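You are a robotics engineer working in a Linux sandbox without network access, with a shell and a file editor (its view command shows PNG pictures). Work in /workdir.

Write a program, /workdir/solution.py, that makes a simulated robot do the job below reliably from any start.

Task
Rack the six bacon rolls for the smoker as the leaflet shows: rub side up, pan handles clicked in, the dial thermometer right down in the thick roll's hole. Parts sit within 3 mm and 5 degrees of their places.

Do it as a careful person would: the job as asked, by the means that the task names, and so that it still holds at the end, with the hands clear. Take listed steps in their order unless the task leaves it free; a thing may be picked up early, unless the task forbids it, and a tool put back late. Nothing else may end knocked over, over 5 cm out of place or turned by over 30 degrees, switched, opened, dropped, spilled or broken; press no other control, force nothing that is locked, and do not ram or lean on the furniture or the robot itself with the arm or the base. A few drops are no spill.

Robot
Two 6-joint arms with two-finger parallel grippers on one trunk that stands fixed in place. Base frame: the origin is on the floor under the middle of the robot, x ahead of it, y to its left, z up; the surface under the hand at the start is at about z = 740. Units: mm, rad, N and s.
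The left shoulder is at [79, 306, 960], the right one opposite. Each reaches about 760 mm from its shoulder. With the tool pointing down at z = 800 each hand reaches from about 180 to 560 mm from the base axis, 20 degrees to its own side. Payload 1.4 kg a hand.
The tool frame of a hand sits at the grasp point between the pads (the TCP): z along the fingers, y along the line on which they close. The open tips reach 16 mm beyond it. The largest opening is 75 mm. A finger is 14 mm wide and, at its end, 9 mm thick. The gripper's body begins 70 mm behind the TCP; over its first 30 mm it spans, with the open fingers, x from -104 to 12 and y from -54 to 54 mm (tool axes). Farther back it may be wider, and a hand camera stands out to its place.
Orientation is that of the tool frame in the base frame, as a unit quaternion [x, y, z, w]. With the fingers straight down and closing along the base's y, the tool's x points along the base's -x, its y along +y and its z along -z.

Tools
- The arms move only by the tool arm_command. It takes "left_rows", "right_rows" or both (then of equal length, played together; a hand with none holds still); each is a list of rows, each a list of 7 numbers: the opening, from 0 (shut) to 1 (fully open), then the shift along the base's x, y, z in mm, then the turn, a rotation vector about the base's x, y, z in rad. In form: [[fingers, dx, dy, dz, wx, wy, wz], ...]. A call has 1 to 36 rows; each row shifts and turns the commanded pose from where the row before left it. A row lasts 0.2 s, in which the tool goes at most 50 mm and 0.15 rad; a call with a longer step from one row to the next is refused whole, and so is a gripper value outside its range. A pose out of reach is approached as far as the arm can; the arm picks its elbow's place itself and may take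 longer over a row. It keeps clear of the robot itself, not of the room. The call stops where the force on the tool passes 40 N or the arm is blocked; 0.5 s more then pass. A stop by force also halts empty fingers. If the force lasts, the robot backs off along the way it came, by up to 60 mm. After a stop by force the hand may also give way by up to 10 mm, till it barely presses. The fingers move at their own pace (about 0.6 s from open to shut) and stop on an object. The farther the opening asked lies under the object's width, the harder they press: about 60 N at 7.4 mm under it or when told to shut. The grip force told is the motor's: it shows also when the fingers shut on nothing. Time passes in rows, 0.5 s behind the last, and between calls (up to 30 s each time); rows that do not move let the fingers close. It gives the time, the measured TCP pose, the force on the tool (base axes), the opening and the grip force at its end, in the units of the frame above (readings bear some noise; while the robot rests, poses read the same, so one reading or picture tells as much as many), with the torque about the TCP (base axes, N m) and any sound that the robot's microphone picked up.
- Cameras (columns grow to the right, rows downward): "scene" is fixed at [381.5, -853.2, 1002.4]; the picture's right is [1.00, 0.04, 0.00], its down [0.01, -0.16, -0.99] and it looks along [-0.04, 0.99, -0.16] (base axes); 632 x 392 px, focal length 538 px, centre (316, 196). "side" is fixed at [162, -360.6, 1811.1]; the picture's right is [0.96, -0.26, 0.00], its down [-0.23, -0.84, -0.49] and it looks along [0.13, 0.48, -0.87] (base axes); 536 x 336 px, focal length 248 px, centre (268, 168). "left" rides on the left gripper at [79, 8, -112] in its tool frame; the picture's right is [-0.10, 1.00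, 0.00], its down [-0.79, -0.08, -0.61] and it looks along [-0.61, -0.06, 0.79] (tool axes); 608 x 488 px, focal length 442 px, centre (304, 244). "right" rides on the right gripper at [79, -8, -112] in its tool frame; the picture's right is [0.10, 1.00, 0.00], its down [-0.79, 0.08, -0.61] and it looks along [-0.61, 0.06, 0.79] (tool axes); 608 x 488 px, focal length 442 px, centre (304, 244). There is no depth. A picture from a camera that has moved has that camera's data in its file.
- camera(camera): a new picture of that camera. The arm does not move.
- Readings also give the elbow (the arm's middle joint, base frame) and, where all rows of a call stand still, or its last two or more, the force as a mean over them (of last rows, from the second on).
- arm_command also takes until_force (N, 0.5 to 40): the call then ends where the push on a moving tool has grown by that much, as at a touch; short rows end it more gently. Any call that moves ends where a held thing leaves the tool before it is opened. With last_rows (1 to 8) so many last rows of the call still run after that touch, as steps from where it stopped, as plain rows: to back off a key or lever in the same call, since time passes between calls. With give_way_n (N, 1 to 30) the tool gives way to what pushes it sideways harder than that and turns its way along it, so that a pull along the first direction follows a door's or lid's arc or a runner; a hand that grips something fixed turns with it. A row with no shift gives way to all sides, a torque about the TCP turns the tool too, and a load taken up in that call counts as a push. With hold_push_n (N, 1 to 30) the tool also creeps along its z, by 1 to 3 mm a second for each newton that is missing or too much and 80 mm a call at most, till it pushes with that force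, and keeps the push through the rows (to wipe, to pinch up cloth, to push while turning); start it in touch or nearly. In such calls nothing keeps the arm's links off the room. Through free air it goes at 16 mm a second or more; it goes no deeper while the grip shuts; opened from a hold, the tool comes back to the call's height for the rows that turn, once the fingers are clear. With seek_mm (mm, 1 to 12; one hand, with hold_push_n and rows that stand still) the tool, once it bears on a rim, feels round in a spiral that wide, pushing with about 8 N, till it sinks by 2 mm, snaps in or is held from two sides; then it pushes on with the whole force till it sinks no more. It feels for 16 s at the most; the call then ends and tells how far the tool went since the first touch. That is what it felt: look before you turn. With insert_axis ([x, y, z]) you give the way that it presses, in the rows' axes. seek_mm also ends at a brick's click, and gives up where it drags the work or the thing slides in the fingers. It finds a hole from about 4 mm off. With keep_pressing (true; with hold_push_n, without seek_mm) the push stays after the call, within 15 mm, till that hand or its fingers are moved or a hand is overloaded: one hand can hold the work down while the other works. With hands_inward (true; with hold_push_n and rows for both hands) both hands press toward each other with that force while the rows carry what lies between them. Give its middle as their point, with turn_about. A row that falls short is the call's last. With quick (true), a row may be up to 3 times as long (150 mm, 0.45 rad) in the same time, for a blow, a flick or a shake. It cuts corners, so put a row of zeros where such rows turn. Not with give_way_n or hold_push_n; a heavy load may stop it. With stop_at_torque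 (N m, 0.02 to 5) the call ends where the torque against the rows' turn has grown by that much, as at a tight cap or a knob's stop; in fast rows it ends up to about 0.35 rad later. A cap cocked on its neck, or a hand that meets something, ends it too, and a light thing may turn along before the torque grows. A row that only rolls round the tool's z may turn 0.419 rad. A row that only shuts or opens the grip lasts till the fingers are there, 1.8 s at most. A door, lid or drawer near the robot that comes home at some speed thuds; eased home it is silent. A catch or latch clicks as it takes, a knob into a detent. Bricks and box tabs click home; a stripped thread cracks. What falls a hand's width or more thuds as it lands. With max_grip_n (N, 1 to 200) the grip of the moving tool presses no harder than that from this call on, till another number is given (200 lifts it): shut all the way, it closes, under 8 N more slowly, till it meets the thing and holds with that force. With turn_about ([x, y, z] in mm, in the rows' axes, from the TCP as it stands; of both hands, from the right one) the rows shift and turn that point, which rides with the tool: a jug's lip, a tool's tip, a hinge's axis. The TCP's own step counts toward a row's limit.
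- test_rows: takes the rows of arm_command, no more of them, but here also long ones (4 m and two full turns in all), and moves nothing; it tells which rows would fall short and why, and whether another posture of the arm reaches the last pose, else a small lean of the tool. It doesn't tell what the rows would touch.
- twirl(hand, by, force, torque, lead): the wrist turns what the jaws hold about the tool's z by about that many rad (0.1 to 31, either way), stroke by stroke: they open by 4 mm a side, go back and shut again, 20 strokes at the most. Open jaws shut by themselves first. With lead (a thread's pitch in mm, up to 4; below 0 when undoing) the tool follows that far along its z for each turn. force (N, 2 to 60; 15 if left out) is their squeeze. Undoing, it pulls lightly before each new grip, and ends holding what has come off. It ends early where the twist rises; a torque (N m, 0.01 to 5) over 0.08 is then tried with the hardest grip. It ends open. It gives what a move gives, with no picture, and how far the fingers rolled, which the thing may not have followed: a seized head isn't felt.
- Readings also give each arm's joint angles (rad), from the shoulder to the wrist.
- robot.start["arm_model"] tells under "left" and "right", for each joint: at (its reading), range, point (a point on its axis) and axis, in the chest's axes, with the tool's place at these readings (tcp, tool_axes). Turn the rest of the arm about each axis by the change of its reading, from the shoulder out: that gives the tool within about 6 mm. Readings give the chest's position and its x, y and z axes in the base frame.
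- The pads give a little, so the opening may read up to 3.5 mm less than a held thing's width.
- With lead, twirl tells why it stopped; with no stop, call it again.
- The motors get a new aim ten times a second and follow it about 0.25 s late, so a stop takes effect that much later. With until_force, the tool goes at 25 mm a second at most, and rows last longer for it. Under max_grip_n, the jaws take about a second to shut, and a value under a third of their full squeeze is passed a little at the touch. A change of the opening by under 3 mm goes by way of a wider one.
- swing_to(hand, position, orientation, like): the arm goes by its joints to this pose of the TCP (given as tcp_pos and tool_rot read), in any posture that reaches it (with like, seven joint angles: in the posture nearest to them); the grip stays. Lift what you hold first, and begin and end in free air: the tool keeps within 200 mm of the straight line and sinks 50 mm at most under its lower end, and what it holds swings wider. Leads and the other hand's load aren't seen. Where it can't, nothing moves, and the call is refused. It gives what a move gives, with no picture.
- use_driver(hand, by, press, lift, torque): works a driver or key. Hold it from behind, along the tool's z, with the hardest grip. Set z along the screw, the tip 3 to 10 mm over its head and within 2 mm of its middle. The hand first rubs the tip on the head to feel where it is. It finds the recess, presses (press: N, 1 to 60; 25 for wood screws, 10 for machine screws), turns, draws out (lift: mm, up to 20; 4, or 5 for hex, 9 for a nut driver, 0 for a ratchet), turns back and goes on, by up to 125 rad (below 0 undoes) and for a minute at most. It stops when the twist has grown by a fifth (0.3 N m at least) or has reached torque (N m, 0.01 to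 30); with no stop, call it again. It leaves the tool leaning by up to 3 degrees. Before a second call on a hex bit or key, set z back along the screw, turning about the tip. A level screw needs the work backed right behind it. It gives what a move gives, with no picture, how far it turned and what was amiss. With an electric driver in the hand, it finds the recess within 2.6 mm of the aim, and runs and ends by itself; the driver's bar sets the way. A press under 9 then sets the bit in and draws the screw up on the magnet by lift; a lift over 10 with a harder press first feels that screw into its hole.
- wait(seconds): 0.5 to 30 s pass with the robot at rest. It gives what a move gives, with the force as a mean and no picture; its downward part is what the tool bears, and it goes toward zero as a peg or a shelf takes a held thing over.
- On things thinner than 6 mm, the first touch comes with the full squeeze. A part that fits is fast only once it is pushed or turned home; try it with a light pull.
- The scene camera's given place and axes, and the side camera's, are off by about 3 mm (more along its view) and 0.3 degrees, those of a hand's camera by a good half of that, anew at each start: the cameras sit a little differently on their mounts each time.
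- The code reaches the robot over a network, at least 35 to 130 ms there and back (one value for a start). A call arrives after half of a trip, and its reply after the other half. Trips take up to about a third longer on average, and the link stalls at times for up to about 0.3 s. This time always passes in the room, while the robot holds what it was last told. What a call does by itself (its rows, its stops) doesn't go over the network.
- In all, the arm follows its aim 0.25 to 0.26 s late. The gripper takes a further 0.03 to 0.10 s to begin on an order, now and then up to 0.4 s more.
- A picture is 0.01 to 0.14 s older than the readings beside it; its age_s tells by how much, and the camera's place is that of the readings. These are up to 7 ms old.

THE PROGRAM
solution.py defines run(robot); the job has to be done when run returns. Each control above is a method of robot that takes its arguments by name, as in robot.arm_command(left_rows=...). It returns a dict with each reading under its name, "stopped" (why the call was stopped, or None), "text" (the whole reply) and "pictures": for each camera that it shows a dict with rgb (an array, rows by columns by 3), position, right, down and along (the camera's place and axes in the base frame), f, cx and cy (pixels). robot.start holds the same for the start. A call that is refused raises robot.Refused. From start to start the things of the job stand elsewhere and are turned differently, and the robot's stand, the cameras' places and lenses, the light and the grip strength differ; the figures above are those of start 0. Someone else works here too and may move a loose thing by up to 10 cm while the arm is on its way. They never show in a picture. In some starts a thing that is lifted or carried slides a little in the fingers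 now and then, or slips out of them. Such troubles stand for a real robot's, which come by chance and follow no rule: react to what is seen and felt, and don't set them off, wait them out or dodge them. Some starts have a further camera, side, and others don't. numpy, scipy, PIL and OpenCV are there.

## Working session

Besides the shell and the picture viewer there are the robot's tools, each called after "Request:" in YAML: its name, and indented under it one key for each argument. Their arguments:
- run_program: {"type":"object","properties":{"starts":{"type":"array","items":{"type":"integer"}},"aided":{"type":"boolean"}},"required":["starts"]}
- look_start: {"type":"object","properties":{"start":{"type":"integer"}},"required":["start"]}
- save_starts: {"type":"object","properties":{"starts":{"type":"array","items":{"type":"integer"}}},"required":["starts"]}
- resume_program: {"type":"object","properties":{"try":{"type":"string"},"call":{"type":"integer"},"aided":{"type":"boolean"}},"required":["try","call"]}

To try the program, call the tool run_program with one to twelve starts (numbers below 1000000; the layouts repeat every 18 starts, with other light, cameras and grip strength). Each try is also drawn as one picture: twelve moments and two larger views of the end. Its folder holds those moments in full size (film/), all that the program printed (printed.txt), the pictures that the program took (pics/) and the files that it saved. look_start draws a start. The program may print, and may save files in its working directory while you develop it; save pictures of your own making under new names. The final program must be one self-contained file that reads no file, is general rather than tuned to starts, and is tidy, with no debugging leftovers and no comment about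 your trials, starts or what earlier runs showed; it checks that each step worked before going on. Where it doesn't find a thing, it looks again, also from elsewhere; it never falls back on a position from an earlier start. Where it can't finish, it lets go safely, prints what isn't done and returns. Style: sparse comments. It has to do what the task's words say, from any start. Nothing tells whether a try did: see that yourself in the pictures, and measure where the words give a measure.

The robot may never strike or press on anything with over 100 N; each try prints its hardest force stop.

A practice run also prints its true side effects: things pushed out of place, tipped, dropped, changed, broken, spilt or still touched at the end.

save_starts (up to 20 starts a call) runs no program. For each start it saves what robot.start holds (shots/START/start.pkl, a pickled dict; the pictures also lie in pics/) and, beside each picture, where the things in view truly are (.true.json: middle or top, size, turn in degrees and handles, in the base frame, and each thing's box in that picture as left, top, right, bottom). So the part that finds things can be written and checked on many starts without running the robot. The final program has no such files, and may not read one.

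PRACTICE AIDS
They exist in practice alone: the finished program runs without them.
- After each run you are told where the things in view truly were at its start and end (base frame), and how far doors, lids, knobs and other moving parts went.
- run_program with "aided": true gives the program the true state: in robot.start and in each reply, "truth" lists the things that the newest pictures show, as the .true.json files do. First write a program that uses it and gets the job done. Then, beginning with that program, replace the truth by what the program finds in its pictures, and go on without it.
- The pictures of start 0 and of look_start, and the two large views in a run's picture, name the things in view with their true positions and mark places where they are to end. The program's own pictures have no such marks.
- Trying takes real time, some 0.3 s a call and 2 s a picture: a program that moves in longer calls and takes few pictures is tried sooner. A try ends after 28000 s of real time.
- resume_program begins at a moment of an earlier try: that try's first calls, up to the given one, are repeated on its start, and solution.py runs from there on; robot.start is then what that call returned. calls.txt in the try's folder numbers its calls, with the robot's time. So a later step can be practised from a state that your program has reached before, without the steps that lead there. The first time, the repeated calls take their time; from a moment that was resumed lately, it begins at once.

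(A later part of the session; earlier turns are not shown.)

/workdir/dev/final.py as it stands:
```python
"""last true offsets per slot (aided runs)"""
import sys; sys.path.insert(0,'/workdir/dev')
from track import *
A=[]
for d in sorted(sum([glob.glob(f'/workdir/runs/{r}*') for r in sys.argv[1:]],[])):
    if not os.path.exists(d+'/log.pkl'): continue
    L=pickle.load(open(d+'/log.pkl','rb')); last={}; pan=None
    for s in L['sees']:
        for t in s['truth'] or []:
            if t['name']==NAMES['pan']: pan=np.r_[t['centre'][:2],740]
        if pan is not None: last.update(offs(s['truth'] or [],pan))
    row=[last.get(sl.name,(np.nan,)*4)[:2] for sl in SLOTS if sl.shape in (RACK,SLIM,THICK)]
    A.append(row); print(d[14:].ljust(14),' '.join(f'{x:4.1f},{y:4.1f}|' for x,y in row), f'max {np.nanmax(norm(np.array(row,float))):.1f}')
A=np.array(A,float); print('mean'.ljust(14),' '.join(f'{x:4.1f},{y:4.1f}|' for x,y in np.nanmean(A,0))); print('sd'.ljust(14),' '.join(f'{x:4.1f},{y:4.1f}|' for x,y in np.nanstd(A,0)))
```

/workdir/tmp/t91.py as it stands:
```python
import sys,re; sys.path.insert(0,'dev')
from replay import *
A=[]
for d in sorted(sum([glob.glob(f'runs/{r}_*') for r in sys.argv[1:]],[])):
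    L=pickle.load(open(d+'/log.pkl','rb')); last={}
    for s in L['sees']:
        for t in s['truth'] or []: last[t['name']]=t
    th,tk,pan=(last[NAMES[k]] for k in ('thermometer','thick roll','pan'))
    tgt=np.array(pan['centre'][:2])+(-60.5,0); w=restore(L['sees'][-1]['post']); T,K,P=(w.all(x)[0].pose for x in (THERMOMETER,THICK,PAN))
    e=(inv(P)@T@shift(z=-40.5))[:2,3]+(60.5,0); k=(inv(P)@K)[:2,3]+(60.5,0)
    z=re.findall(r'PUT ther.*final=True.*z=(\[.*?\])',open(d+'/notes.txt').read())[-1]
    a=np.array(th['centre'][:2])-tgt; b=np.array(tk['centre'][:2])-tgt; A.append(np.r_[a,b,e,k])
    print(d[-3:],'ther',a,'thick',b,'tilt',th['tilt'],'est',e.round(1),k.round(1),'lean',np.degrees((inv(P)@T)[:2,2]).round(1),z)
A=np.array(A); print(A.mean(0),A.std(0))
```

Request:
run_program:
  starts: [462,463,464,465,466,467,468,469,470,471,472,473]
  aided: true

```text
start 462: the program ran to its end; ended at 582 s after 310 calls; force stops 0; side effects: none; picture: runs/049_start462/film.png
truly, at the start (base frame, mm): blue drip pan middle [415.0, -8.0, 755.0], turned -90.0 degrees; wire cradle rack middle [334.0, -313.0, 763.0], turned -90.0 degrees; wire cradle rack middle [472.0, -312.0, 763.0], turned -90.0 degrees; slim bacon roll middle [347.0, 488.0, 760.0], turned -12.0 degrees; slim bacon roll middle [321.0, 313.0, 768.0], turned -91.0 degrees; slim bacon roll middle [327.0, 231.0, 768.0], turned -87.0 degrees; slim bacon roll middle [461.0, 236.0, 768.0], turned -90.0 degrees; slim bacon roll middle [460.0, 315.0, 768.0], turned -85.0 degrees; thick bacon roll middle [527.0, 493.0, 767.0], turned 83.0 degrees; dial meat thermometer middle [561.0, 232.0, 798.0], turned -88.0 degrees; red pan handle middle [568.0, -237.0, 795.0], turned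 0.0 degrees; red pan handle middle [568.0, -387.0, 795.0], turned 0.0 degrees; white meat board middle [423.0, 317.0, 780.0], turned -88.0 degrees; rack board middle [432.0, -312.0, 758.0], turned -90.0 degrees
truly, at the end (base frame, mm): blue drip pan middle [415.0, -8.0, 755.0], turned -90.0 degrees; wire cradle rack middle [356.0, -9.0, 757.0], turned -90.0 degrees; wire cradle rack middle [476.0, -6.0, 757.0], turned -90.0 degrees; slim bacon roll middle [354.0, 70.0, 776.0], turned -90.0 degrees; slim bacon roll middle [355.0, -86.0, 776.0], turned -90.0 degrees; slim bacon roll middle [475.0, -85.0, 776.0], turned -90.0 degrees; slim bacon roll middle [476.0, -8.0, 776.0], turned -90.0 degrees; slim bacon roll middle [476.0, 71.0, 776.0], turned -90.0 degrees; thick bacon roll middle [355.0, -9.0, 781.0], turned -90.0 degrees; dial meat thermometer middle [354.0, -7.0, 810.0], turned -43.0 degrees; red pan handle middle [415.0, 131.0, 789.0], turned 90.0 degrees; red pan handle middle [415.0, -147.0, 789.0], turned 90.0 degrees; white meat board middle [423.0, 317.0, 780.0], turned -88.0 degrees; rack board middle [432.0, -312.0, 758.0], turned -90.0 degrees
truly, parts that move: brown takeout box right inner wall turns from 90 (shut) to 0 (open) degrees: 0 at the start, 0 to 0 on the way, 0 at the end; brown takeout box front wall turns from 90 (shut) to 0 (open) degrees: 0 at the start, 0 to 0 on the way, 0 at the end; brown takeout box left front ear turns from 90 (shut) to 0 (open) degrees: -0 at the start, -0 to -0 on the way, -0 at the end; brown takeout box left outer wall turns from 90 (shut) to 0 (open) degrees: 0 at the start, 0 to 0 on the way, 0 at the end

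start 463: the program ran to its end; ended at 542 s after 326 calls; force stops 0; side effects: none; picture: runs/049_start463/film.png
truly, at the start (base frame, mm): blue drip pan middle [415.0, -58.0, 755.0], turned -90.0 degrees; wire cradle rack middle [323.0, -377.0, 763.0], turned -89.0 degrees; wire cradle rack middle [461.0, -375.0, 763.0], turned -89.0 degrees; slim bacon roll middle [345.0, 360.0, 768.0], turned -34.0 degrees; slim bacon roll middle [322.0, 266.0, 768.0], turned -94.0 degrees; slim bacon roll middle [324.0, 184.0, 768.0], turned -90.0 degrees; slim bacon roll middle [458.0, 183.0, 768.0], turned -93.0 degrees; slim bacon roll middle [461.0, 262.0, 768.0], turned -88.0 degrees; thick bacon roll middle [488.0, 369.0, 773.0], turned -101.0 degrees; dial meat thermometer middle [558.0, 174.0, 798.0], turned -91.0 degrees; red pan handle middle [556.0, -299.0, 795.0], turned 1.0 degrees; red pan handle middle [558.0, -449.0, 795.0], turned 1.0 degrees; white meat board middle [424.0, 265.0, 780.0], turned -91.0 degrees; rack board middle [421.0, -376.0, 758.0], turned -89.0 degrees
truly, at the end (base frame, mm): blue drip pan middle [415.0, -58.0, 755.0], turned -90.0 degrees; wire cradle rack middle [353.0, -58.0, 757.0], turned -90.0 degrees; wire cradle rack middle [475.0, -59.0, 757.0], turned -90.0 degrees; slim bacon roll middle [354.0, 21.0, 776.0], turned -90.0 degrees; slim bacon roll middle [354.0, -134.0, 776.0], turned -89.0 degrees; slim bacon roll middle [476.0, -137.0, 776.0], turned -90.0 degrees; slim bacon roll middle [476.0, -58.0, 776.0], turned -90.0 degrees; slim bacon roll middle [476.0, 19.0, 776.0], turned -90.0 degrees; thick bacon roll middle [354.0, -58.0, 781.0], turned -90.0 degrees; dial meat thermometer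 middle [355.0, -57.0, 810.0], turned -75.0 degrees; red pan handle middle [415.0, 81.0, 789.0], turned 90.0 degrees; red pan handle middle [415.0, -197.0, 789.0], turned -90.0 degrees; rack board middle [421.0, -376.0, 758.0], turned -89.0 degrees; white meat board middle [424.0, 265.0, 780.0], turned -91.0 degrees; smoker lid middle [11.0, 749.0, 872.0], turned to -0.0 degrees (shut 0.0, open 102.0)
truly, parts that move: smoker lid turns from 0 (shut) to 102 (open) degrees: -0 at the start, -0 to -0 on the way, -0 at the end
far rack: it does not sit right

start 464: the program ran to its end; ended at 556 s after 317 calls; force stops 0; side effects: none; picture: runs/049_start464/film.png
truly, at the start (base frame, mm): blue drip pan middle [465.0, 42.0, 755.0], turned -90.0 degrees; wire cradle rack middle [372.0, -270.0, 763.0], turned -89.0 degrees; wire cradle rack middle [510.0, -266.0, 763.0], turned -89.0 degrees; slim bacon roll middle [341.0, 449.0, 768.0], turned 79.0 degrees; slim bacon roll middle [368.0, 363.0, 768.0], turned -95.0 degrees; slim bacon roll middle [368.0, 281.0, 768.0], turned -91.0 degrees; slim bacon roll middle [502.0, 276.0, 768.0], turned -94.0 degrees; slim bacon roll middle [507.0, 355.0, 768.0], turned -89.0 degrees; thick bacon roll middle [540.0, 522.0, 767.0], turned -57.0 degrees; dial meat thermometer middle [602.0, 265.0, 798.0], turned -92.0 degrees; red pan handle middle [604.0, -189.0, 795.0], turned 1.0 degrees; red pan handle middle [608.0, -339.0, 795.0], turned 1.0 degrees; white meat board middle [470.0, 359.0, 780.0], turned -92.0 degrees; rack board middle [470.0, -267.0, 758.0], turned -89.0 degrees
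truly, at the end (base frame, mm): blue drip pan middle [465.0, 42.0, 755.0], turned -90.0 degrees; wire cradle rack middle [404.0, 42.0, 757.0], turned -90.0 degrees; wire cradle rack middle [525.0, 43.0, 757.0], turned -90.0 degrees; slim bacon roll middle [403.0, 120.0, 776.0], turned -90.0 degrees; slim bacon roll middle [405.0, -35.0, 776.0], turned -90.0 degrees; slim bacon roll middle [526.0, -36.0, 776.0], turned -90.0 degrees; slim bacon roll middle [526.0, 42.0, 776.0], turned -90.0 degrees; slim bacon roll middle [526.0, 121.0, 776.0], turned -90.0 degrees; thick bacon roll middle [404.0, 43.0, 781.0], turned -90.0 degrees; dial meat thermometer middle [405.0, 41.0, 810.0], turned -152.0 degrees; red pan handle middle [465.0, -97.0, 789.0], turned 90.0 degrees; red pan handle middle [465.0, 181.0, 789.0], turned 90.0 degrees; white meat board middle [470.0, 359.0, 780.0], turned -92.0 degrees; rack board middle [470.0, -267.0, 758.0], turned -89.0 degrees
truly, parts that move: smoker lid turns from 0 (shut) to 102 (open) degrees: -0 at the start, -0 to -0 on the way, -0 at the end; brown takeout box right inner wall turns from 90 (shut) to 0 (open) degrees: 0 at the start, 0 to 0 on the way, 0 at the end; brown takeout box front wall turns from 90 (shut) to 0 (open) degrees: 0 at the start, 0 to 0 on the way, 0 at the end; brown takeout box right front ear turns from 90 (shut) to 0 (open) degrees: -0 at the start, -0 to -0 on the way, -0 at the end; brown takeout box left front ear turns from 90 (shut) to 0 (open) degrees: -0 at the start, -0 to -0 on the way, -0 at the end; brown takeout box left inner wall turns from 90 (shut) to 0 (open) degrees: 0 at the start, 0 to 0 on the way, 0 at the end; brown takeout box left outer wall turns from 90 (shut) to 0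 (open) degrees: 0 at the start, 0 to 0 on the way, 0 at the end

start 465: the program ran to its end; ended at 991 s after 410 calls; force stops 0; side effects: none; picture: runs/049_start465/film.png
truly, at the start (base frame, mm): blue drip pan middle [415.0, -8.0, 755.0], turned -90.0 degrees; wire cradle rack middle [320.0, -324.0, 763.0], turned -91.0 degrees; wire cradle rack middle [458.0, -328.0, 763.0], turned -91.0 degrees; slim bacon roll middle [361.0, 416.0, 768.0], turned 19.0 degrees; slim bacon roll middle [316.0, 317.0, 768.0], turned -98.0 degrees; slim bacon roll middle [312.0, 235.0, 768.0], turned -94.0 degrees; slim bacon roll middle [446.0, 224.0, 768.0], turned -97.0 degrees; slim bacon roll middle [454.0, 302.0, 768.0], turned -92.0 degrees; thick bacon roll middle [502.0, 415.0, 773.0], turned 132.0 degrees; dial meat thermometer middle [552.0, 178.0, 765.0], turned 86.0 degrees; red pan handle middle [556.0, -255.0, 795.0], turned -1.0 degrees; red pan handle middle [552.0, -405.0, 795.0], turned -1.0 degrees; rack board middle [418.0, -327.0, 758.0], turned -91.0 degrees; white meat board middle [418.0, 308.0, 780.0], turned -95.0 degrees
truly, at the end (base frame, mm): blue drip pan middle [415.0, -8.0, 755.0], turned -90.0 degrees; wire cradle rack middle [354.0, -9.0, 757.0], turned -90.0 degrees; wire cradle rack middle [476.0, -10.0, 757.0], turned -90.0 degrees; slim bacon roll middle [477.0, -10.0, 776.0], turned -90.0 degrees; slim bacon roll middle [474.0, 69.0, 776.0], turned -90.0 degrees; slim bacon roll middle [476.0, -86.0, 776.0], turned -90.0 degrees; slim bacon roll middle [354.0, 69.0, 776.0], turned -91.0 degrees; slim bacon roll middle [354.0, -86.0, 776.0], turned -90.0 degrees; thick bacon roll middle [355.0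, -8.0, 781.0], turned -91.0 degrees; dial meat thermometer middle [353.0, -7.0, 810.0], turned -42.0 degrees; red pan handle middle [415.0, 131.0, 789.0], turned 90.0 degrees; red pan handle middle [415.0, -147.0, 789.0], turned -90.0 degrees; rack board middle [418.0, -327.0, 758.0], turned -91.0 degrees; white meat board middle [418.0, 308.0, 780.0], turned -95.0 degrees
far rack: the rack slipped out
far right roll: the hand met something
far right roll: the hand met something
far right roll: the slim roll has moved
far middle roll: the slim roll slipped out
near left roll: the slim roll slipped out
thick roll: the thick roll slipped out

start 466: the program ran to its end; ended at 887 s after 493 calls; force stops 0; side effects: none; picture: runs/049_start466/film.png
truly, at the start (base frame, mm): blue drip pan middle [515.0, 92.0, 755.0], turned -90.0 degrees; wire cradle rack middle [415.0, -264.0, 763.0], turned -89.0 degrees; wire cradle rack middle [553.0, -262.0, 763.0], turned -89.0 degrees; slim bacon roll middle [397.0, 522.0, 767.0], turned 160.0 degrees; slim bacon roll middle [413.0, 392.0, 768.0], turned -90.0 degrees; slim bacon roll middle [420.0, 311.0, 768.0], turned -86.0 degrees; slim bacon roll middle [554.0, 317.0, 768.0], turned -89.0 degrees; slim bacon roll middle [552.0, 396.0, 768.0], turned -84.0 degrees; thick bacon roll middle [619.0, 575.0, 767.0], turned -103.0 degrees; dial meat thermometer middle [654.0, 314.0, 798.0], turned -87.0 degrees; red pan handle middle [647.0, -185.0, 795.0], turned 1.0 degrees; red pan handle middle [650.0, -335.0, 795.0], turned 1.0 degrees; white meat board middle [515.0, 397.0, 780.0], turned -87.0 degrees; rack board middle [513.0, -262.0, 758.0], turned -89.0 degrees
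truly, at the end (base frame, mm): blue drip pan middle [515.0, 92.0, 755.0], turned -90.0 degrees; wire cradle rack middle [455.0, 93.0, 757.0], turned -90.0 degrees; wire cradle rack middle [574.0, 92.0, 757.0], turned -90.0 degrees; slim bacon roll middle [455.0, 171.0, 776.0], turned -90.0 degrees; slim bacon roll middle [455.0, 15.0, 776.0], turned -90.0 degrees; slim bacon roll middle [574.0, 91.0, 776.0], turned -90.0 degrees; slim bacon roll middle [576.0, 14.0, 776.0], turned -90.0 degrees; slim bacon roll middle [574.0, 169.0, 776.0], turned -90.0 degrees; thick bacon roll middle [457.0, 92.0, 781.0], turned -91.0 degrees; dial meat thermometer middle [455.0, 91.0, 810.0], turned -149.0 degrees; red pan handle middle [515.0, -47.0, 789.0], turned 89.0 degrees; red pan handle middle [515.0, 231.0, 789.0], turned 90.0 degrees; white meat board middle [515.0, 397.0, 780.0], turned -87.0 degrees; rack board middle [513.0, -262.0, 758.0], turned -89.0 degrees
far right roll: it does not sit right
thermometer: the thermometer does not go down

start 467: the program ran to its end; ended at 536 s after 305 calls; force stops 0; side effects: none; picture: runs/049_start467/film.png
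truly, at the start (base frame, mm): blue drip pan middle [415.0, -8.0, 755.0], turned -90.0 degrees; wire cradle rack middle [329.0, -322.0, 763.0], turned -87.0 degrees; wire cradle rack middle [467.0, -315.0, 763.0], turned -87.0 degrees; slim bacon roll middle [359.0, 409.0, 768.0], turned -6.0 degrees; slim bacon roll middle [315.0, 304.0, 768.0], turned -98.0 degrees; slim bacon roll middle [311.0, 222.0, 768.0], turned -94.0 degrees; slim bacon roll middle [445.0, 211.0, 768.0], turned -97.0 degrees; slim bacon roll middle [453.0, 290.0, 768.0], turned -92.0 degrees; thick bacon roll middle [507.0, 400.0, 773.0], turned -166.0 degrees; dial meat thermometer middle [544.0, 195.0, 798.0], turned -95.0 degrees; red pan handle middle [560.0, -236.0, 795.0], turned 3.0 degrees; red pan handle middle [566.0, -386.0, 795.0], turned 3.0 degrees; white meat board middle [417.0, 296.0, 780.0], turned -95.0 degrees; rack board middle [427.0, -317.0, 758.0], turned -87.0 degrees
truly, at the end (base frame, mm): blue drip pan middle [415.0, -8.0, 755.0], turned -90.0 degrees; wire cradle rack middle [354.0, -7.0, 757.0], turned -90.0 degrees; wire cradle rack middle [475.0, -9.0, 757.0], turned -90.0 degrees; slim bacon roll middle [353.0, 70.0, 776.0], turned -90.0 degrees; slim bacon roll middle [354.0, -85.0, 776.0], turned -90.0 degrees; slim bacon roll middle [475.0, -10.0, 776.0], turned -90.0 degrees; slim bacon roll middle [475.0, -85.0, 776.0], turned -89.0 degrees; slim bacon roll middle [475.0, 70.0, 776.0], turned -89.0 degrees; thick bacon roll middle [355.0, -6.0, 781.0], turned -90.0 degrees; dial meat thermometer middle [354.0, -8.0, 810.0], turned 150.0 degrees; red pan handle middle [415.0, 131.0, 789.0], turned 90.0 degrees; red pan handle middle [415.0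, -147.0, 789.0], turned 90.0 degrees; white meat board middle [417.0, 296.0, 780.0], turned -95.0 degrees; rack board middle [427.0, -317.0, 758.0], turned -87.0 degrees
truly, parts that move: brown takeout box right inner wall turns from 90 (shut) to 0 (open) degrees: 0 at the start, 0 to 0 on the way, 0 at the end
near left roll: the slim roll slipped out

start 468: the program ran to its end; ended at 492 s after 283 calls; force stops 0; side effects: none; picture: runs/049_start468/film.png
truly, at the start (base frame, mm): blue drip pan middle [415.0, 92.0, 755.0], turned -90.0 degrees; wire cradle rack middle [322.0, -240.0, 763.0], turned -89.0 degrees; wire cradle rack middle [460.0, -237.0, 763.0], turned -89.0 degrees; slim bacon roll middle [339.0, 527.0, 766.0], turned -10.0 degrees; slim bacon roll middle [328.0, 392.0, 768.0], turned -93.0 degrees; slim bacon roll middle [331.0, 310.0, 768.0], turned -89.0 degrees; slim bacon roll middle [465.0, 310.0, 768.0], turned -92.0 degrees; slim bacon roll middle [467.0, 389.0, 768.0], turned -87.0 degrees; thick bacon roll middle [541.0, 547.0, 767.0], turned -78.0 degrees; dial meat thermometer middle [565.0, 302.0, 798.0], turned -90.0 degrees; red pan handle middle [555.0, -160.0, 795.0], turned 1.0 degrees; red pan handle middle [558.0, -310.0, 795.0], turned 1.0 degrees; rack board middle [420.0, -238.0, 758.0], turned -89.0 degrees; white meat board middle [430.0, 392.0, 780.0], turned -90.0 degrees
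truly, at the end (base frame, mm): blue drip pan middle [415.0, 92.0, 755.0], turned -90.0 degrees; wire cradle rack middle [355.0, 93.0, 757.0], turned -90.0 degrees; wire cradle rack middle [476.0, 92.0, 757.0], turned -90.0 degrees; slim bacon roll middle [354.0, 171.0, 776.0], turned -90.0 degrees; slim bacon roll middle [353.0, 15.0, 776.0], turned -90.0 degrees; slim bacon roll middle [474.0, 91.0, 776.0], turned -90.0 degrees; slim bacon roll middle [475.0, 12.0, 776.0], turned -90.0 degrees; slim bacon roll middle [477.0, 170.0, 776.0], turned -90.0 degrees; thick bacon roll middle [354.0, 93.0, 781.0], turned -91.0 degrees; dial meat thermometer middle [354.0, 92.0, 810.0], turned 179.0 degrees; red pan handle middle [415.0, 231.0, 789.0], turned 90.0 degrees; red pan handle middle [415.0, -47.0, 789.0], turned 89.0 degrees; white meat board middle [430.0, 392.0, 780.0], turned -90.0 degrees; rack board middle [420.0, -238.0, 758.0], turned -89.0 degrees
truly, parts that move: brown takeout box right front ear turns from 90 (shut) to 0 (open) degrees: -0 at the start, -0 to -0 on the way, -0 at the end; brown takeout box front wall turns from 90 (shut) to 0 (open) degrees: 0 at the start, 0 to 0 on the way, 0 at the end; brown takeout box left front ear turns from 90 (shut) to 0 (open) degrees: -0 at the start, -0 to -0 on the way, -0 at the end
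near right roll: the slim roll is gone

start 469: the program ran to its end; ended at 516 s after 300 calls; force stops 0; side effects: none; picture: runs/049_start469/film.png
truly, at the start (base frame, mm): blue drip pan middle [415.0, 42.0, 755.0], turned -90.0 degrees; wire cradle rack middle [327.0, -275.0, 763.0], turned -90.0 degrees; wire cradle rack middle [465.0, -274.0, 763.0], turned -90.0 degrees; slim bacon roll middle [295.0, 459.0, 768.0], turned -79.0 degrees; slim bacon roll middle [328.0, 342.0, 768.0], turned -93.0 degrees; slim bacon roll middle [331.0, 260.0, 768.0], turned -89.0 degrees; slim bacon roll middle [465.0, 260.0, 768.0], turned -92.0 degrees; slim bacon roll middle [467.0, 339.0, 768.0], turned -87.0 degrees; thick bacon roll middle [488.0, 501.0, 767.0], turned -64.0 degrees; dial meat thermometer middle [565.0, 252.0, 798.0], turned -90.0 degrees; red pan handle middle [561.0, -198.0, 795.0], turned 0.0 degrees; red pan handle middle [562.0, -348.0, 795.0], turned 0.0 degrees; white meat board middle [430.0, 342.0, 780.0], turned -90.0 degrees; rack board middle [425.0, -274.0, 758.0], turned -90.0 degrees
truly, at the end (base frame, mm): blue drip pan middle [415.0, 42.0, 755.0], turned -90.0 degrees; wire cradle rack middle [355.0, 41.0, 757.0], turned -90.0 degrees; wire cradle rack middle [475.0, 42.0, 757.0], turned -90.0 degrees; slim bacon roll middle [354.0, 119.0, 776.0], turned -90.0 degrees; slim bacon roll middle [355.0, -36.0, 776.0], turned -90.0 degrees; slim bacon roll middle [475.0, 42.0, 776.0], turned -90.0 degrees; slim bacon roll middle [476.0, -36.0, 776.0], turned -91.0 degrees; slim bacon roll middle [475.0, 119.0, 776.0], turned -90.0 degrees; thick bacon roll middle [355.0, 41.0, 781.0], turned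 -90.0 degrees; dial meat thermometer middle [354.0, 42.0, 810.0], turned 141.0 degrees; red pan handle middle [415.0, -97.0, 789.0], turned 90.0 degrees; red pan handle middle [415.0, 181.0, 789.0], turned 90.0 degrees; white meat board middle [430.0, 342.0, 780.0], turned -90.0 degrees; rack board middle [425.0, -274.0, 758.0], turned -90.0 degrees
truly, parts that move: brown takeout box front wall turns from 90 (shut) to 0 (open) degrees: 0 at the start, 0 to 0 on the way, 0 at the end; brown takeout box right front ear turns from 90 (shut) to 0 (open) degrees: -0 at the start, -0 to -0 on the way, -0 at the end
near right roll: the slim roll is gone

start 470: the program ran to its end; ended at 551 s after 302 calls; force stops 0; side effects: none; picture: runs/049_start470/film.png
truly, at the start (base frame, mm): blue drip pan middle [365.0, 42.0, 755.0], turned -90.0 degrees; wire cradle rack middle [278.0, -297.0, 763.0], turned -90.0 degrees; wire cradle rack middle [416.0, -296.0, 763.0], turned -90.0 degrees; slim bacon roll middle [265.0, 459.0, 768.0], turned -144.0 degrees; slim bacon roll middle [280.0, 342.0, 768.0], turned -93.0 degrees; slim bacon roll middle [283.0, 260.0, 768.0], turned -89.0 degrees; slim bacon roll middle [417.0, 261.0, 768.0], turned -92.0 degrees; slim bacon roll middle [419.0, 340.0, 768.0], turned -87.0 degrees; thick bacon roll middle [463.0, 483.0, 770.0], turned -174.0 degrees; dial meat thermometer middle [517.0, 253.0, 798.0], turned -90.0 degrees; red pan handle middle [512.0, -220.0, 795.0], turned 0.0 degrees; red pan handle middle [513.0, -370.0, 795.0], turned 0.0 degrees; rack board middle [376.0, -296.0, 758.0], turned -90.0 degrees; white meat board middle [382.0, 343.0, 780.0], turned -90.0 degrees
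truly, at the end (base frame, mm): blue drip pan middle [365.0, 42.0, 755.0], turned -90.0 degrees; wire cradle rack middle [305.0, 42.0, 757.0], turned -90.0 degrees; wire cradle rack middle [426.0, 42.0, 757.0], turned -90.0 degrees; slim bacon roll middle [304.0, 121.0, 776.0], turned -91.0 degrees; slim bacon roll middle [305.0, -36.0, 776.0], turned -90.0 degrees; slim bacon roll middle [425.0, 42.0, 776.0], turned -90.0 degrees; slim bacon roll middle [426.0, -36.0, 776.0], turned -90.0 degrees; slim bacon roll middle [426.0, 121.0, 776.0], turned -90.0 degrees; thick bacon roll middle [306.0, 42.0, 781.0], turned -90.0 degrees; dial meat thermometer middle [305.0, 41.0, 810.0], turned 135.0 degrees; red pan handle middle [365.0, 181.0, 789.0], turned 90.0 degrees; red pan handle middle [365.0, -97.0, 789.0], turned -90.0 degrees; white meat board middle [382.0, 343.0, 780.0], turned -90.0 degrees; rack board middle [376.0, -296.0, 758.0], turned -90.0 degrees
far rack: it does not sit right

start 471: the program ran to its end; ended at 515 s after 275 calls; force stops 0; side effects: none; picture: runs/049_start471/film.png
truly, at the start (base frame, mm): blue drip pan middle [315.0, 42.0, 755.0], turned -90.0 degrees; wire cradle rack middle [230.0, -267.0, 763.0], turned -89.0 degrees; wire cradle rack middle [368.0, -265.0, 763.0], turned -89.0 degrees; slim bacon roll middle [229.0, 455.0, 768.0], turned -12.0 degrees; slim bacon roll middle [208.0, 348.0, 768.0], turned -95.0 degrees; slim bacon roll middle [208.0, 266.0, 768.0], turned -91.0 degrees; slim bacon roll middle [342.0, 262.0, 768.0], turned -94.0 degrees; slim bacon roll middle [347.0, 341.0, 768.0], turned -89.0 degrees; thick bacon roll middle [353.0, 423.0, 773.0], turned -93.0 degrees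; dial meat thermometer middle [442.0, 250.0, 798.0], turned -92.0 degrees; red pan handle middle [463.0, -189.0, 795.0], turned 1.0 degrees; red pan handle middle [465.0, -339.0, 795.0], turned 1.0 degrees; white meat board middle [310.0, 345.0, 780.0], turned -92.0 degrees; rack board middle [328.0, -266.0, 758.0], turned -89.0 degrees
truly, at the end (base frame, mm): blue drip pan middle [315.0, 42.0, 755.0], turned -90.0 degrees; wire cradle rack middle [254.0, 42.0, 757.0], turned -90.0 degrees; wire cradle rack middle [374.0, 41.0, 757.0], turned -90.0 degrees; slim bacon roll middle [254.0, 121.0, 776.0], turned -91.0 degrees; slim bacon roll middle [254.0, -35.0, 776.0], turned -89.0 degrees; slim bacon roll middle [374.0, 42.0, 776.0], turned -90.0 degrees; slim bacon roll middle [374.0, -36.0, 776.0], turned -90.0 degrees; slim bacon roll middle [374.0, 119.0, 776.0], turned -90.0 degrees; thick bacon roll middle [254.0, 41.0, 781.0], turned -90.0 degrees; dial meat thermometer middle [255.0, 42.0, 810.0], turned -62.0 degrees; red pan handle middle [315.0, 181.0, 789.0], turned -90.0 degrees; red pan handle middle [315.0, -97.0, 789.0], turned -90.0 degrees; white meat board middle [310.0, 345.0, 780.0], turned -92.0 degrees; rack board middle [328.0, -266.0, 758.0], turned -89.0 degrees

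start 472: the program ran to its end; ended at 539 s after 300 calls; force stops 0; side effects: none; picture: runs/049_start472/film.png
truly, at the start (base frame, mm): blue drip pan middle [365.0, 42.0, 755.0], turned -90.0 degrees; wire cradle rack middle [279.0, -311.0, 763.0], turned -89.0 degrees; wire cradle rack middle [417.0, -308.0, 763.0], turned -89.0 degrees; slim bacon roll middle [285.0, 416.0, 768.0], turned -70.0 degrees; slim bacon roll middle [276.0, 342.0, 768.0], turned -92.0 degrees; slim bacon roll middle [281.0, 260.0, 768.0], turned -88.0 degrees; slim bacon roll middle [415.0, 262.0, 768.0], turned -91.0 degrees; slim bacon roll middle [415.0, 341.0, 768.0], turned -86.0 degrees; thick bacon roll middle [417.0, 424.0, 773.0], turned -90.0 degrees; dial meat thermometer middle [515.0, 256.0, 798.0], turned -89.0 degrees; red pan handle middle [511.0, -230.0, 795.0], turned 1.0 degrees; red pan handle middle [515.0, -380.0, 795.0], turned 1.0 degrees; rack board middle [377.0, -309.0, 758.0], turned -89.0 degrees; white meat board middle [378.0, 344.0, 780.0], turned -89.0 degrees; yellow lead middle [442.0, -187.0, 594.0]
truly, at the end (base frame, mm): blue drip pan middle [365.0, 42.0, 755.0], turned -90.0 degrees; wire cradle rack middle [304.0, 43.0, 757.0], turned -90.0 degrees; wire cradle rack middle [425.0, 42.0, 757.0], turned -90.0 degrees; slim bacon roll middle [304.0, 121.0, 776.0], turned -90.0 degrees; slim bacon roll middle [304.0, -35.0, 776.0], turned -90.0 degrees; slim bacon roll middle [424.0, 43.0, 776.0], turned -90.0 degrees; slim bacon roll middle [426.0, -35.0, 776.0], turned -90.0 degrees; slim bacon roll middle [425.0, 120.0, 776.0], turned -90.0 degrees; thick bacon roll middle [304.0, 42.0, 781.0], turned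 -90.0 degrees; dial meat thermometer middle [305.0, 41.0, 810.0], turned -135.0 degrees; red pan handle middle [365.0, 181.0, 789.0], turned 90.0 degrees; red pan handle middle [365.0, -97.0, 789.0], turned -90.0 degrees; white meat board middle [378.0, 344.0, 780.0], turned -89.0 degrees; rack board middle [377.0, -309.0, 758.0], turned -89.0 degrees
truly, parts that move: brown takeout box front wall turns from 90 (shut) to 0 (open) degrees: 0 at the start, 0 to 0 on the way, 0 at the end; brown takeout box left outer wall turns from 90 (shut) to 0 (open) degrees: 0 at the start, 0 to 0 on the way, 0 at the end

start 473: the program ran to its end; ended at 689 s after 373 calls; force stops 0; side effects: none; picture: runs/049_start473/film.png
truly, at the start (base frame, mm): blue drip pan middle [365.0, -58.0, 755.0], turned -90.0 degrees; wire cradle rack middle [279.0, -406.0, 763.0], turned -88.0 degrees; wire cradle rack middle [416.0, -401.0, 763.0], turned -88.0 degrees; slim bacon roll middle [298.0, 426.0, 764.0], turned -43.0 degrees; slim bacon roll middle [306.0, 281.0, 768.0], turned -93.0 degrees; slim bacon roll middle [308.0, 199.0, 768.0], turned -89.0 degrees; slim bacon roll middle [442.0, 198.0, 768.0], turned -92.0 degrees; slim bacon roll middle [445.0, 277.0, 768.0], turned -87.0 degrees; thick bacon roll middle [493.0, 426.0, 769.0], turned 125.0 degrees; dial meat thermometer middle [542.0, 189.0, 798.0], turned -90.0 degrees; red pan handle middle [510.0, -323.0, 795.0], turned 2.0 degrees; red pan handle middle [515.0, -473.0, 795.0], turned 2.0 degrees; rack board middle [376.0, -403.0, 758.0], turned -88.0 degrees; white meat board middle [408.0, 280.0, 780.0], turned -90.0 degrees
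truly, at the end (base frame, mm): blue drip pan middle [365.0, -58.0, 755.0], turned -90.0 degrees; wire cradle rack middle [305.0, -59.0, 757.0], turned -90.0 degrees; wire cradle rack middle [425.0, -59.0, 757.0], turned -90.0 degrees; slim bacon roll middle [304.0, 19.0, 776.0], turned -90.0 degrees; slim bacon roll middle [425.0, 20.0, 776.0], turned -90.0 degrees; slim bacon roll middle [424.0, -136.0, 776.0], turned -91.0 degrees; slim bacon roll middle [426.0, -58.0, 776.0], turned -90.0 degrees; slim bacon roll middle [306.0, -136.0, 776.0], turned -90.0 degrees; thick bacon roll middle [305.0, -58.0, 781.0], turned -90.0 degrees; dial meat thermometer middle [304.0, -57.0, 810.0], turned 135.0 degrees; red pan handle middle [365.0, 81.0, 789.0], turned -90.0 degrees; red pan handle middle [365.0, -197.0, 789.0], turned -90.0 degrees; rack board middle [376.0, -403.0, 758.0], turned -88.0 degrees; white meat board middle [408.0, 280.0, 780.0], turned -90.0 degrees
near rack: the rack slipped out
far right roll: the slim roll slipped out
near right roll: the slim roll slipped out
```

```bash
cd /workdir && python dev/final.py $(cd runs; ls -d 049_*) 2>&1 | cut -c1-220 | tail -30; python tmp/t91.py $(cd runs; ls -d 049_*) 2>&1 | tail -14
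```

```text
049_start462    0.6, 2.0|  1.4,-1.0| -0.4, 1.0|  0.6, 0.0|  0.6, 1.0|  0.4, 0.0| -0.6, 0.0|  0.4,-1.0| max 2.1
049_start463   -0.4,-1.0| -1.6, 0.0|  0.6,-1.0|  0.6, 0.0|  0.6,-1.0| -0.6, 2.0| -0.6, 1.0| -0.6, 0.0| max 2.1
049_start464   -0.4, 1.0| -0.6, 0.0|  0.6, 0.0|  0.6, 0.0|  0.6, 1.0|  0.4, 1.0| -1.6, 0.0| -0.6, 1.0| max 1.6
049_start465    0.6,-2.0| -0.6,-1.0|  0.6, 0.0|  1.6,-2.0| -1.4,-1.0| -0.6, 0.0| -0.6,-1.0|  0.4, 0.0| max 2.6
049_start466   -1.4, 0.0|  0.4, 1.0|  0.6, 0.0| -1.4,-1.0| -1.4,-1.0|  0.4, 1.0|  0.4, 1.0|  2.4, 0.0| max 2.4
049_start467   -0.4,-1.0| -0.6, 1.0| -0.4, 1.0| -0.4,-2.0| -0.4, 0.0| -0.6, 1.0| -1.6, 0.0|  0.4, 2.0| max 2.0
049_start468    0.6, 0.0|  0.4, 1.0| -0.4,-2.0| -1.4,-1.0|  1.6, 0.0| -1.6, 1.0| -0.6, 1.0| -0.6, 1.0| max 2.0
049_start469   -0.4, 0.0|  0.4,-1.0|  0.6, 0.0| -0.4, 0.0| -0.4,-1.0|  0.4, 0.0| -0.6,-1.0|  0.4,-1.0| max 1.2
049_start470    0.6, 0.0|  0.4, 0.0|  0.6, 0.0| -0.4, 0.0|  0.6, 1.0|  0.4, 0.0| -0.6, 1.0|  1.4, 0.0| max 1.4
049_start471   -1.4,-1.0| -0.6, 0.0| -1.4, 0.0| -1.4, 0.0| -1.4,-1.0| -0.6, 1.0| -0.6, 1.0| -0.6,-1.0| max 1.7
049_start472   -0.4, 0.0| -0.6, 1.0|  0.6, 1.0| -1.4, 1.0| -0.4, 0.0| -0.6, 1.0| -0.6, 1.0| -0.6, 0.0| max 1.7
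049_start473   -0.4,-1.0|  0.4,-1.0| -1.4, 0.0|  0.6, 0.0| -0.4, 0.0|  1.4, 0.0| -0.6,-1.0|  0.4, 0.0| max 1.4
mean           -0.2,-0.2| -0.1, 0.0|  0.0, 0.0| -0.2,-0.4| -0.1,-0.2| -0.1, 0.7| -0.7, 0.2|  0.2, 0.1|
sd              0.7, 1.0|  0.8, 0.8|  0.8, 0.8|  1.0, 0.9|  0.9, 0.8|  0.8, 0.6|  0.5, 0.8|  0.9, 0.9|
/workdir/tmp/t91.py:14: RuntimeWarning: Mean of empty slice.
  A=np.array(A); print(A.mean(0),A.std(0))
numpy/_core/_methods.py:144: RuntimeWarning: invalid value encountered in scalar divide
  ret = ret.dtype.type(ret / rcount)
numpy/_core/_methods.py:222: RuntimeWarning: Degrees of freedom <= 0 for slice
  ret = _var(a, axis=axis, dtype=dtype, out=out, ddof=ddof,
numpy/_core/_methods.py:180: RuntimeWarning: invalid value encountered in divide
  arrmean = um.true_divide(arrmean, div, out=arrmean,
numpy/_core/_methods.py:214: RuntimeWarning: invalid value encountered in scalar divide
  ret = ret.dtype.type(ret / rcount)
nan nan
```

```bash
cd /workdir && cat tmp/t91.py; python tmp/t91.py 049 2>&1 | tail -14; grep -E "^(WORK_ON|PICK|PUT|MISHAP|LOCATE|INSPECT|DROP|NUDGE|  =>)" runs/049_start465/notes.txt | cut -c1-170 | head -70
```

```text
import sys,re; sys.path.insert(0,'dev')
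from replay import *
A=[]
for d in sorted(sum([glob.glob(f'runs/{r}_*') for r in sys.argv[1:]],[])):
    L=pickle.load(open(d+'/log.pkl','rb')); last={}
    for s in L['sees']:
        for t in s['truth'] or []: last[t['name']]=t
    th,tk,pan=(last[NAMES[k]] for k in ('thermometer','thick roll','pan'))
    tgt=np.array(pan['centre'][:2])+(-60.5,0); w=restore(L['sees'][-1]['post']); T,K,P=(w.all(x)[0].pose for x in (THERMOMETER,THICK,PAN))
    e=(inv(P)@T@shift(z=-40.5))[:2,3]+(60.5,0); k=(inv(P)@K)[:2,3]+(60.5,0)
    z=re.findall(r'PUT ther.*final=True.*z=(\[.*?\])',open(d+'/notes.txt').read())[-1]
    a=np.array(th['centre'][:2])-tgt; b=np.array(tk['centre'][:2])-tgt; A.append(np.r_[a,b,e,k])
    print(d[-3:],'ther',a,'thick',b,'tilt',th['tilt'],'est',e.round(1),k.round(1),'lean',np.degrees((inv(P)@T)[:2,2]).round(1),z)
A=np.array(A); print(A.mean(0),A.std(0))
462 ther [-0.5  1. ] thick [ 0.5 -1. ] tilt 5 est [-0.4  0.2] [ 0.7 -0.9] lean [-2.   3.7] [0.26, 0.18, -0.95]
463 ther [0.5 1. ] thick [-0.5  0. ] tilt 2 est [0.7 0.7] [-0.5 -0.4] lean [1.5 1.7] [0.46, 0.09, -0.88]
464 ther [ 0.5 -1. ] thick [-0.5  1. ] tilt 3 est [ 1.5 -1. ] [0.5 0.4] lean [ 1. -3.] [0.24, -0.42, -0.88]
465 ther [-1.5  1. ] thick [0.5 0. ] tilt 4 est [-1.8  0.3] [ 0.6 -0.7] lean [-1.8  2.7] [-0.21, -0.86, -0.47]
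466 ther [ 0.5 -1. ] thick [2.5 0. ] tilt 4 est [ 2.6 -0. ] [2.3 0.9] lean [-4.9 -2.9] [0.42, -0.68, -0.61]
467 ther [-0.5  0. ] thick [0.5 2. ] tilt 3 est [-0.1  0.4] [1.  1.7] lean [-0.9 -3. ] [-0.15, -0.26, -0.95]
468 ther [-0.5  0. ] thick [-0.5  1. ] tilt 2 est [-0.  -0.8] [0.2 0.5] lean [ 0.  -1.5] [-0.01, -0.31, -0.95]
469 ther [-0.5  0. ] thick [ 0.5 -1. ] tilt 4 est [-0.1  0. ] [ 1.4 -1.1] lean [-2.9  1.6] [-0.2, -0.26, -0.94]
470 ther [ 0.5 -1. ] thick [1.5 0. ] tilt 3 est [-0.6 -0.8] [ 1.1 -0.3] lean [-2.7 -0.6] [-0.2, -0.22, -0.95]
471 ther [0.5 0. ] thick [-0.5 -1. ] tilt 3 est [0.6 0.8] [-0.8 -0.7] lean [2.2 1.2] [0.26, 0.15, -0.95]
472 ther [ 0.5 -1. ] thick [-0.5  0. ] tilt 3 est [ 0.7 -0.8] [-0.4  0.3] lean [ 1.7 -1.9] [0.22, -0.23, -0.95]
473 ther [-0.5  1. ] thick [0.5 0. ] tilt 4 est [-0.5  0.2] [ 0.8 -0.6] lean [-2.7  2.3] [-0.22, -0.28, -0.93]
[-0.08  0.    0.33  0.08  0.21 -0.07  0.57 -0.07] [0.64 0.82 0.9  0.86 1.06 0.6  0.84 0.8 ]
WORK_ON far rack
PICK rack0 right w=58 at [ 460.9 -329.7  749.9] z=[0.0, 0.17, -0.99] y=[-1.0, 0.02, 0.0]
PUT rack0 w=56.7 final=True at [476.   -6.2 743.9] z=[0.01, 0.17, -0.98] intool [ 1.6  0.8 21.4]
MISHAP the rack slipped out
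  => off [-10.7  -7.   97.2   0.4  -0.    0. ]
WORK_ON far rack
LOCATE rack0
PICK rack0 left w=58 at [476.8 -88.9 750.1] z=[0.02, -0.5, -0.87] y=[1.0, 0.03, 0.0]
PUT rack0 w=57.0 final=True at [475.8  -7.8 743.9] z=[-0.0, -0.51, -0.86] intool [ 6.2 -0.9 21.7]
  => off [ 1.   0.1  0.2 -0.2 -0.1 -0.1]
WORK_ON near rack
PICK rack1 right w=58 at [ 319.9 -324.1  750.2] z=[-0.0, -0.0, -1.0] y=[-1.0, 0.03, 0.0]
PUT rack1 w=56.6 final=True at [355.3  -7.5 744.1] z=[0.0, -0.0, -1.0] intool [-1.   0.4 21.2]
  => off [-0.4 -1.2  0.3  0.1  0.2 -0.2]
INSPECT far rack
WORK_ON far right roll
PICK slim0 left w=43 at [446.3 224.7 768. ] z=[0.36, -0.17, -0.92] y=[0.12, 0.98, -0.13]
MISHAP the hand met something
WORK_ON far right roll
PICK slim1 left w=43 at [454.8 303.5 768.3] z=[0.37, -0.13, -0.92] y=[0.03, 0.99, -0.13]
MISHAP the hand met something
WORK_ON far right roll
PICK slim0 left w=43 at [446.4 224.5 768. ] z=[0.61, 0.03, -0.79] y=[0.12, 0.98, 0.13]
LOCATE slim0
MISHAP the slim roll has moved
WORK_ON far right roll
PICK slim4 left w=43 at [312.2 235.7 768.6] z=[0.24, -0.27, -0.93] y=[0.06, 0.96, -0.26]
PUT slim4 w=41.5 final=True at [476.8 -86.7 775.8] z=[0.25, -0.26, -0.93] intool [-0.6 -1.  10.8]
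  => off [-0.5  0.9  0.4 -1.9  0.3 -0.6]
WORK_ON far middle roll
PICK slim3 left w=43 at [316.3 319.2 768.8] z=[0.11, -0.15, -0.98] y=[0.13, 0.98, -0.13]
PUT slim3 w=38.1 final=True at [477.1  -6.8 775.9] z=[0.13, -0.13, -0.98] intool [ 0.6  0.2 11.4]
MISHAP the slim roll slipped out
  => off [-159.8  326.3   22.1   -0.1    0.3   -7.8]
WORK_ON far middle roll
LOCATE slim3
PICK slim2 left w=43 at [361.3 418.8 769.1] z=[-0.27, 0.32, -0.91] y=[-0.93, -0.32, 0.17]
PUT slim2 w=42.1 final=True at [477.1  -6.7 775.9] z=[0.38, 0.11, -0.92] intool [ 0.7 -0.5  9.9]
  => off [ 0.1 -0.8  0.4  0.7  0.1 -0.3]
WORK_ON far left roll
PICK slim3 left w=43 at [319.2 316.4 763.4] z=[0.13, -0.01, -0.99] y=[0.14, 0.99, 0.01]
PUT slim3 w=42.2 final=True at [476.9  70.4 775.9] z=[0.13, -0.01, -0.99] intool [ 0.3 -1.  10. ]
  => off [-1.1 -0.4  0.1 -0.1 -0.3 -0. ]
WORK_ON near right roll
PICK slim0 left w=43 at [473.3 249.  768. ] z=[0.72, 0.1, -0.68] y=[0.11, 0.96, 0.26]
PUT slim0 w=41.4 final=False at [319.  378.5 768.4] z=[0.6, -0.43, -0.68] intool [17.6 -0.6 -6.6]
  => off [-1.5 -0.4  2.   0.1 -0.2  0.4]
WORK_ON near right roll
PICK slim1 left w=43 at [455.2 304.2 768.2] z=[-0.01, -0.13, -0.99] y=[0.03, 0.99, -0.13]
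PUT slim1 w=41.7 final=True at [356.2 -85.7 776.1] z=[-0.01, -0.12, -0.99] intool [-0.7 -1.   9.1]
  => off [ 0.1  0.8  0.3 -0.3 -0.  -0.1]
WORK_ON near left roll
PICK slim0 left w=43 at [317.5 379.4 770.3] z=[0.1, 0.08, -0.99] y=[0.75, 0.65, 0.13]
PUT slim0 w=42.1 final=True at [356.   70.5 776.2] z=[-0.0, 0.15, -0.99] intool [-1.1 -0.7 10.7]
MISHAP the slim roll slipped out
  => off [  9.1 105.5  67.9  -2.1   1.3 -14.7]
WORK_ON near left roll
LOCATE slim0
PICK slim0 left w=43 at [350.3 283.1 768.4] z=[0.35, -0.14, -0.93] y=[0.51, 0.86, 0.07]
PUT slim0 w=42.1 final=True at [356.5  70.6 776.2] z=[0.38, 0.09, -0.92] intool [ 0.3 -0.1 10.9]
  => off [-1.2 -0.   0.4 -0.8 -0.1 -0.2]
INSPECT far right roll
WORK_ON thick roll
PICK thick left w=55 at [503.4 418.2 773.5] z=[0.07, 0.1, -0.99] y=[-0.66, 0.75, 0.03]
PUT thick w=53.9 final=False at [359.5 315.9 773.4] z=[-0.01, -0.13, -0.99] intool [-0.1 -1.4 10. ]
MISHAP the thick roll slipped out
  => off [ 15.5 -14.1  46.4   1.1  -1.3  16. ]
WORK_ON thick roll
LOCATE thick
PICK thick left w=55 at [395.  351.7 777.8] z=[0.02, -0.07, -1.0] y=[-0.75, -0.66, 0.04]
```

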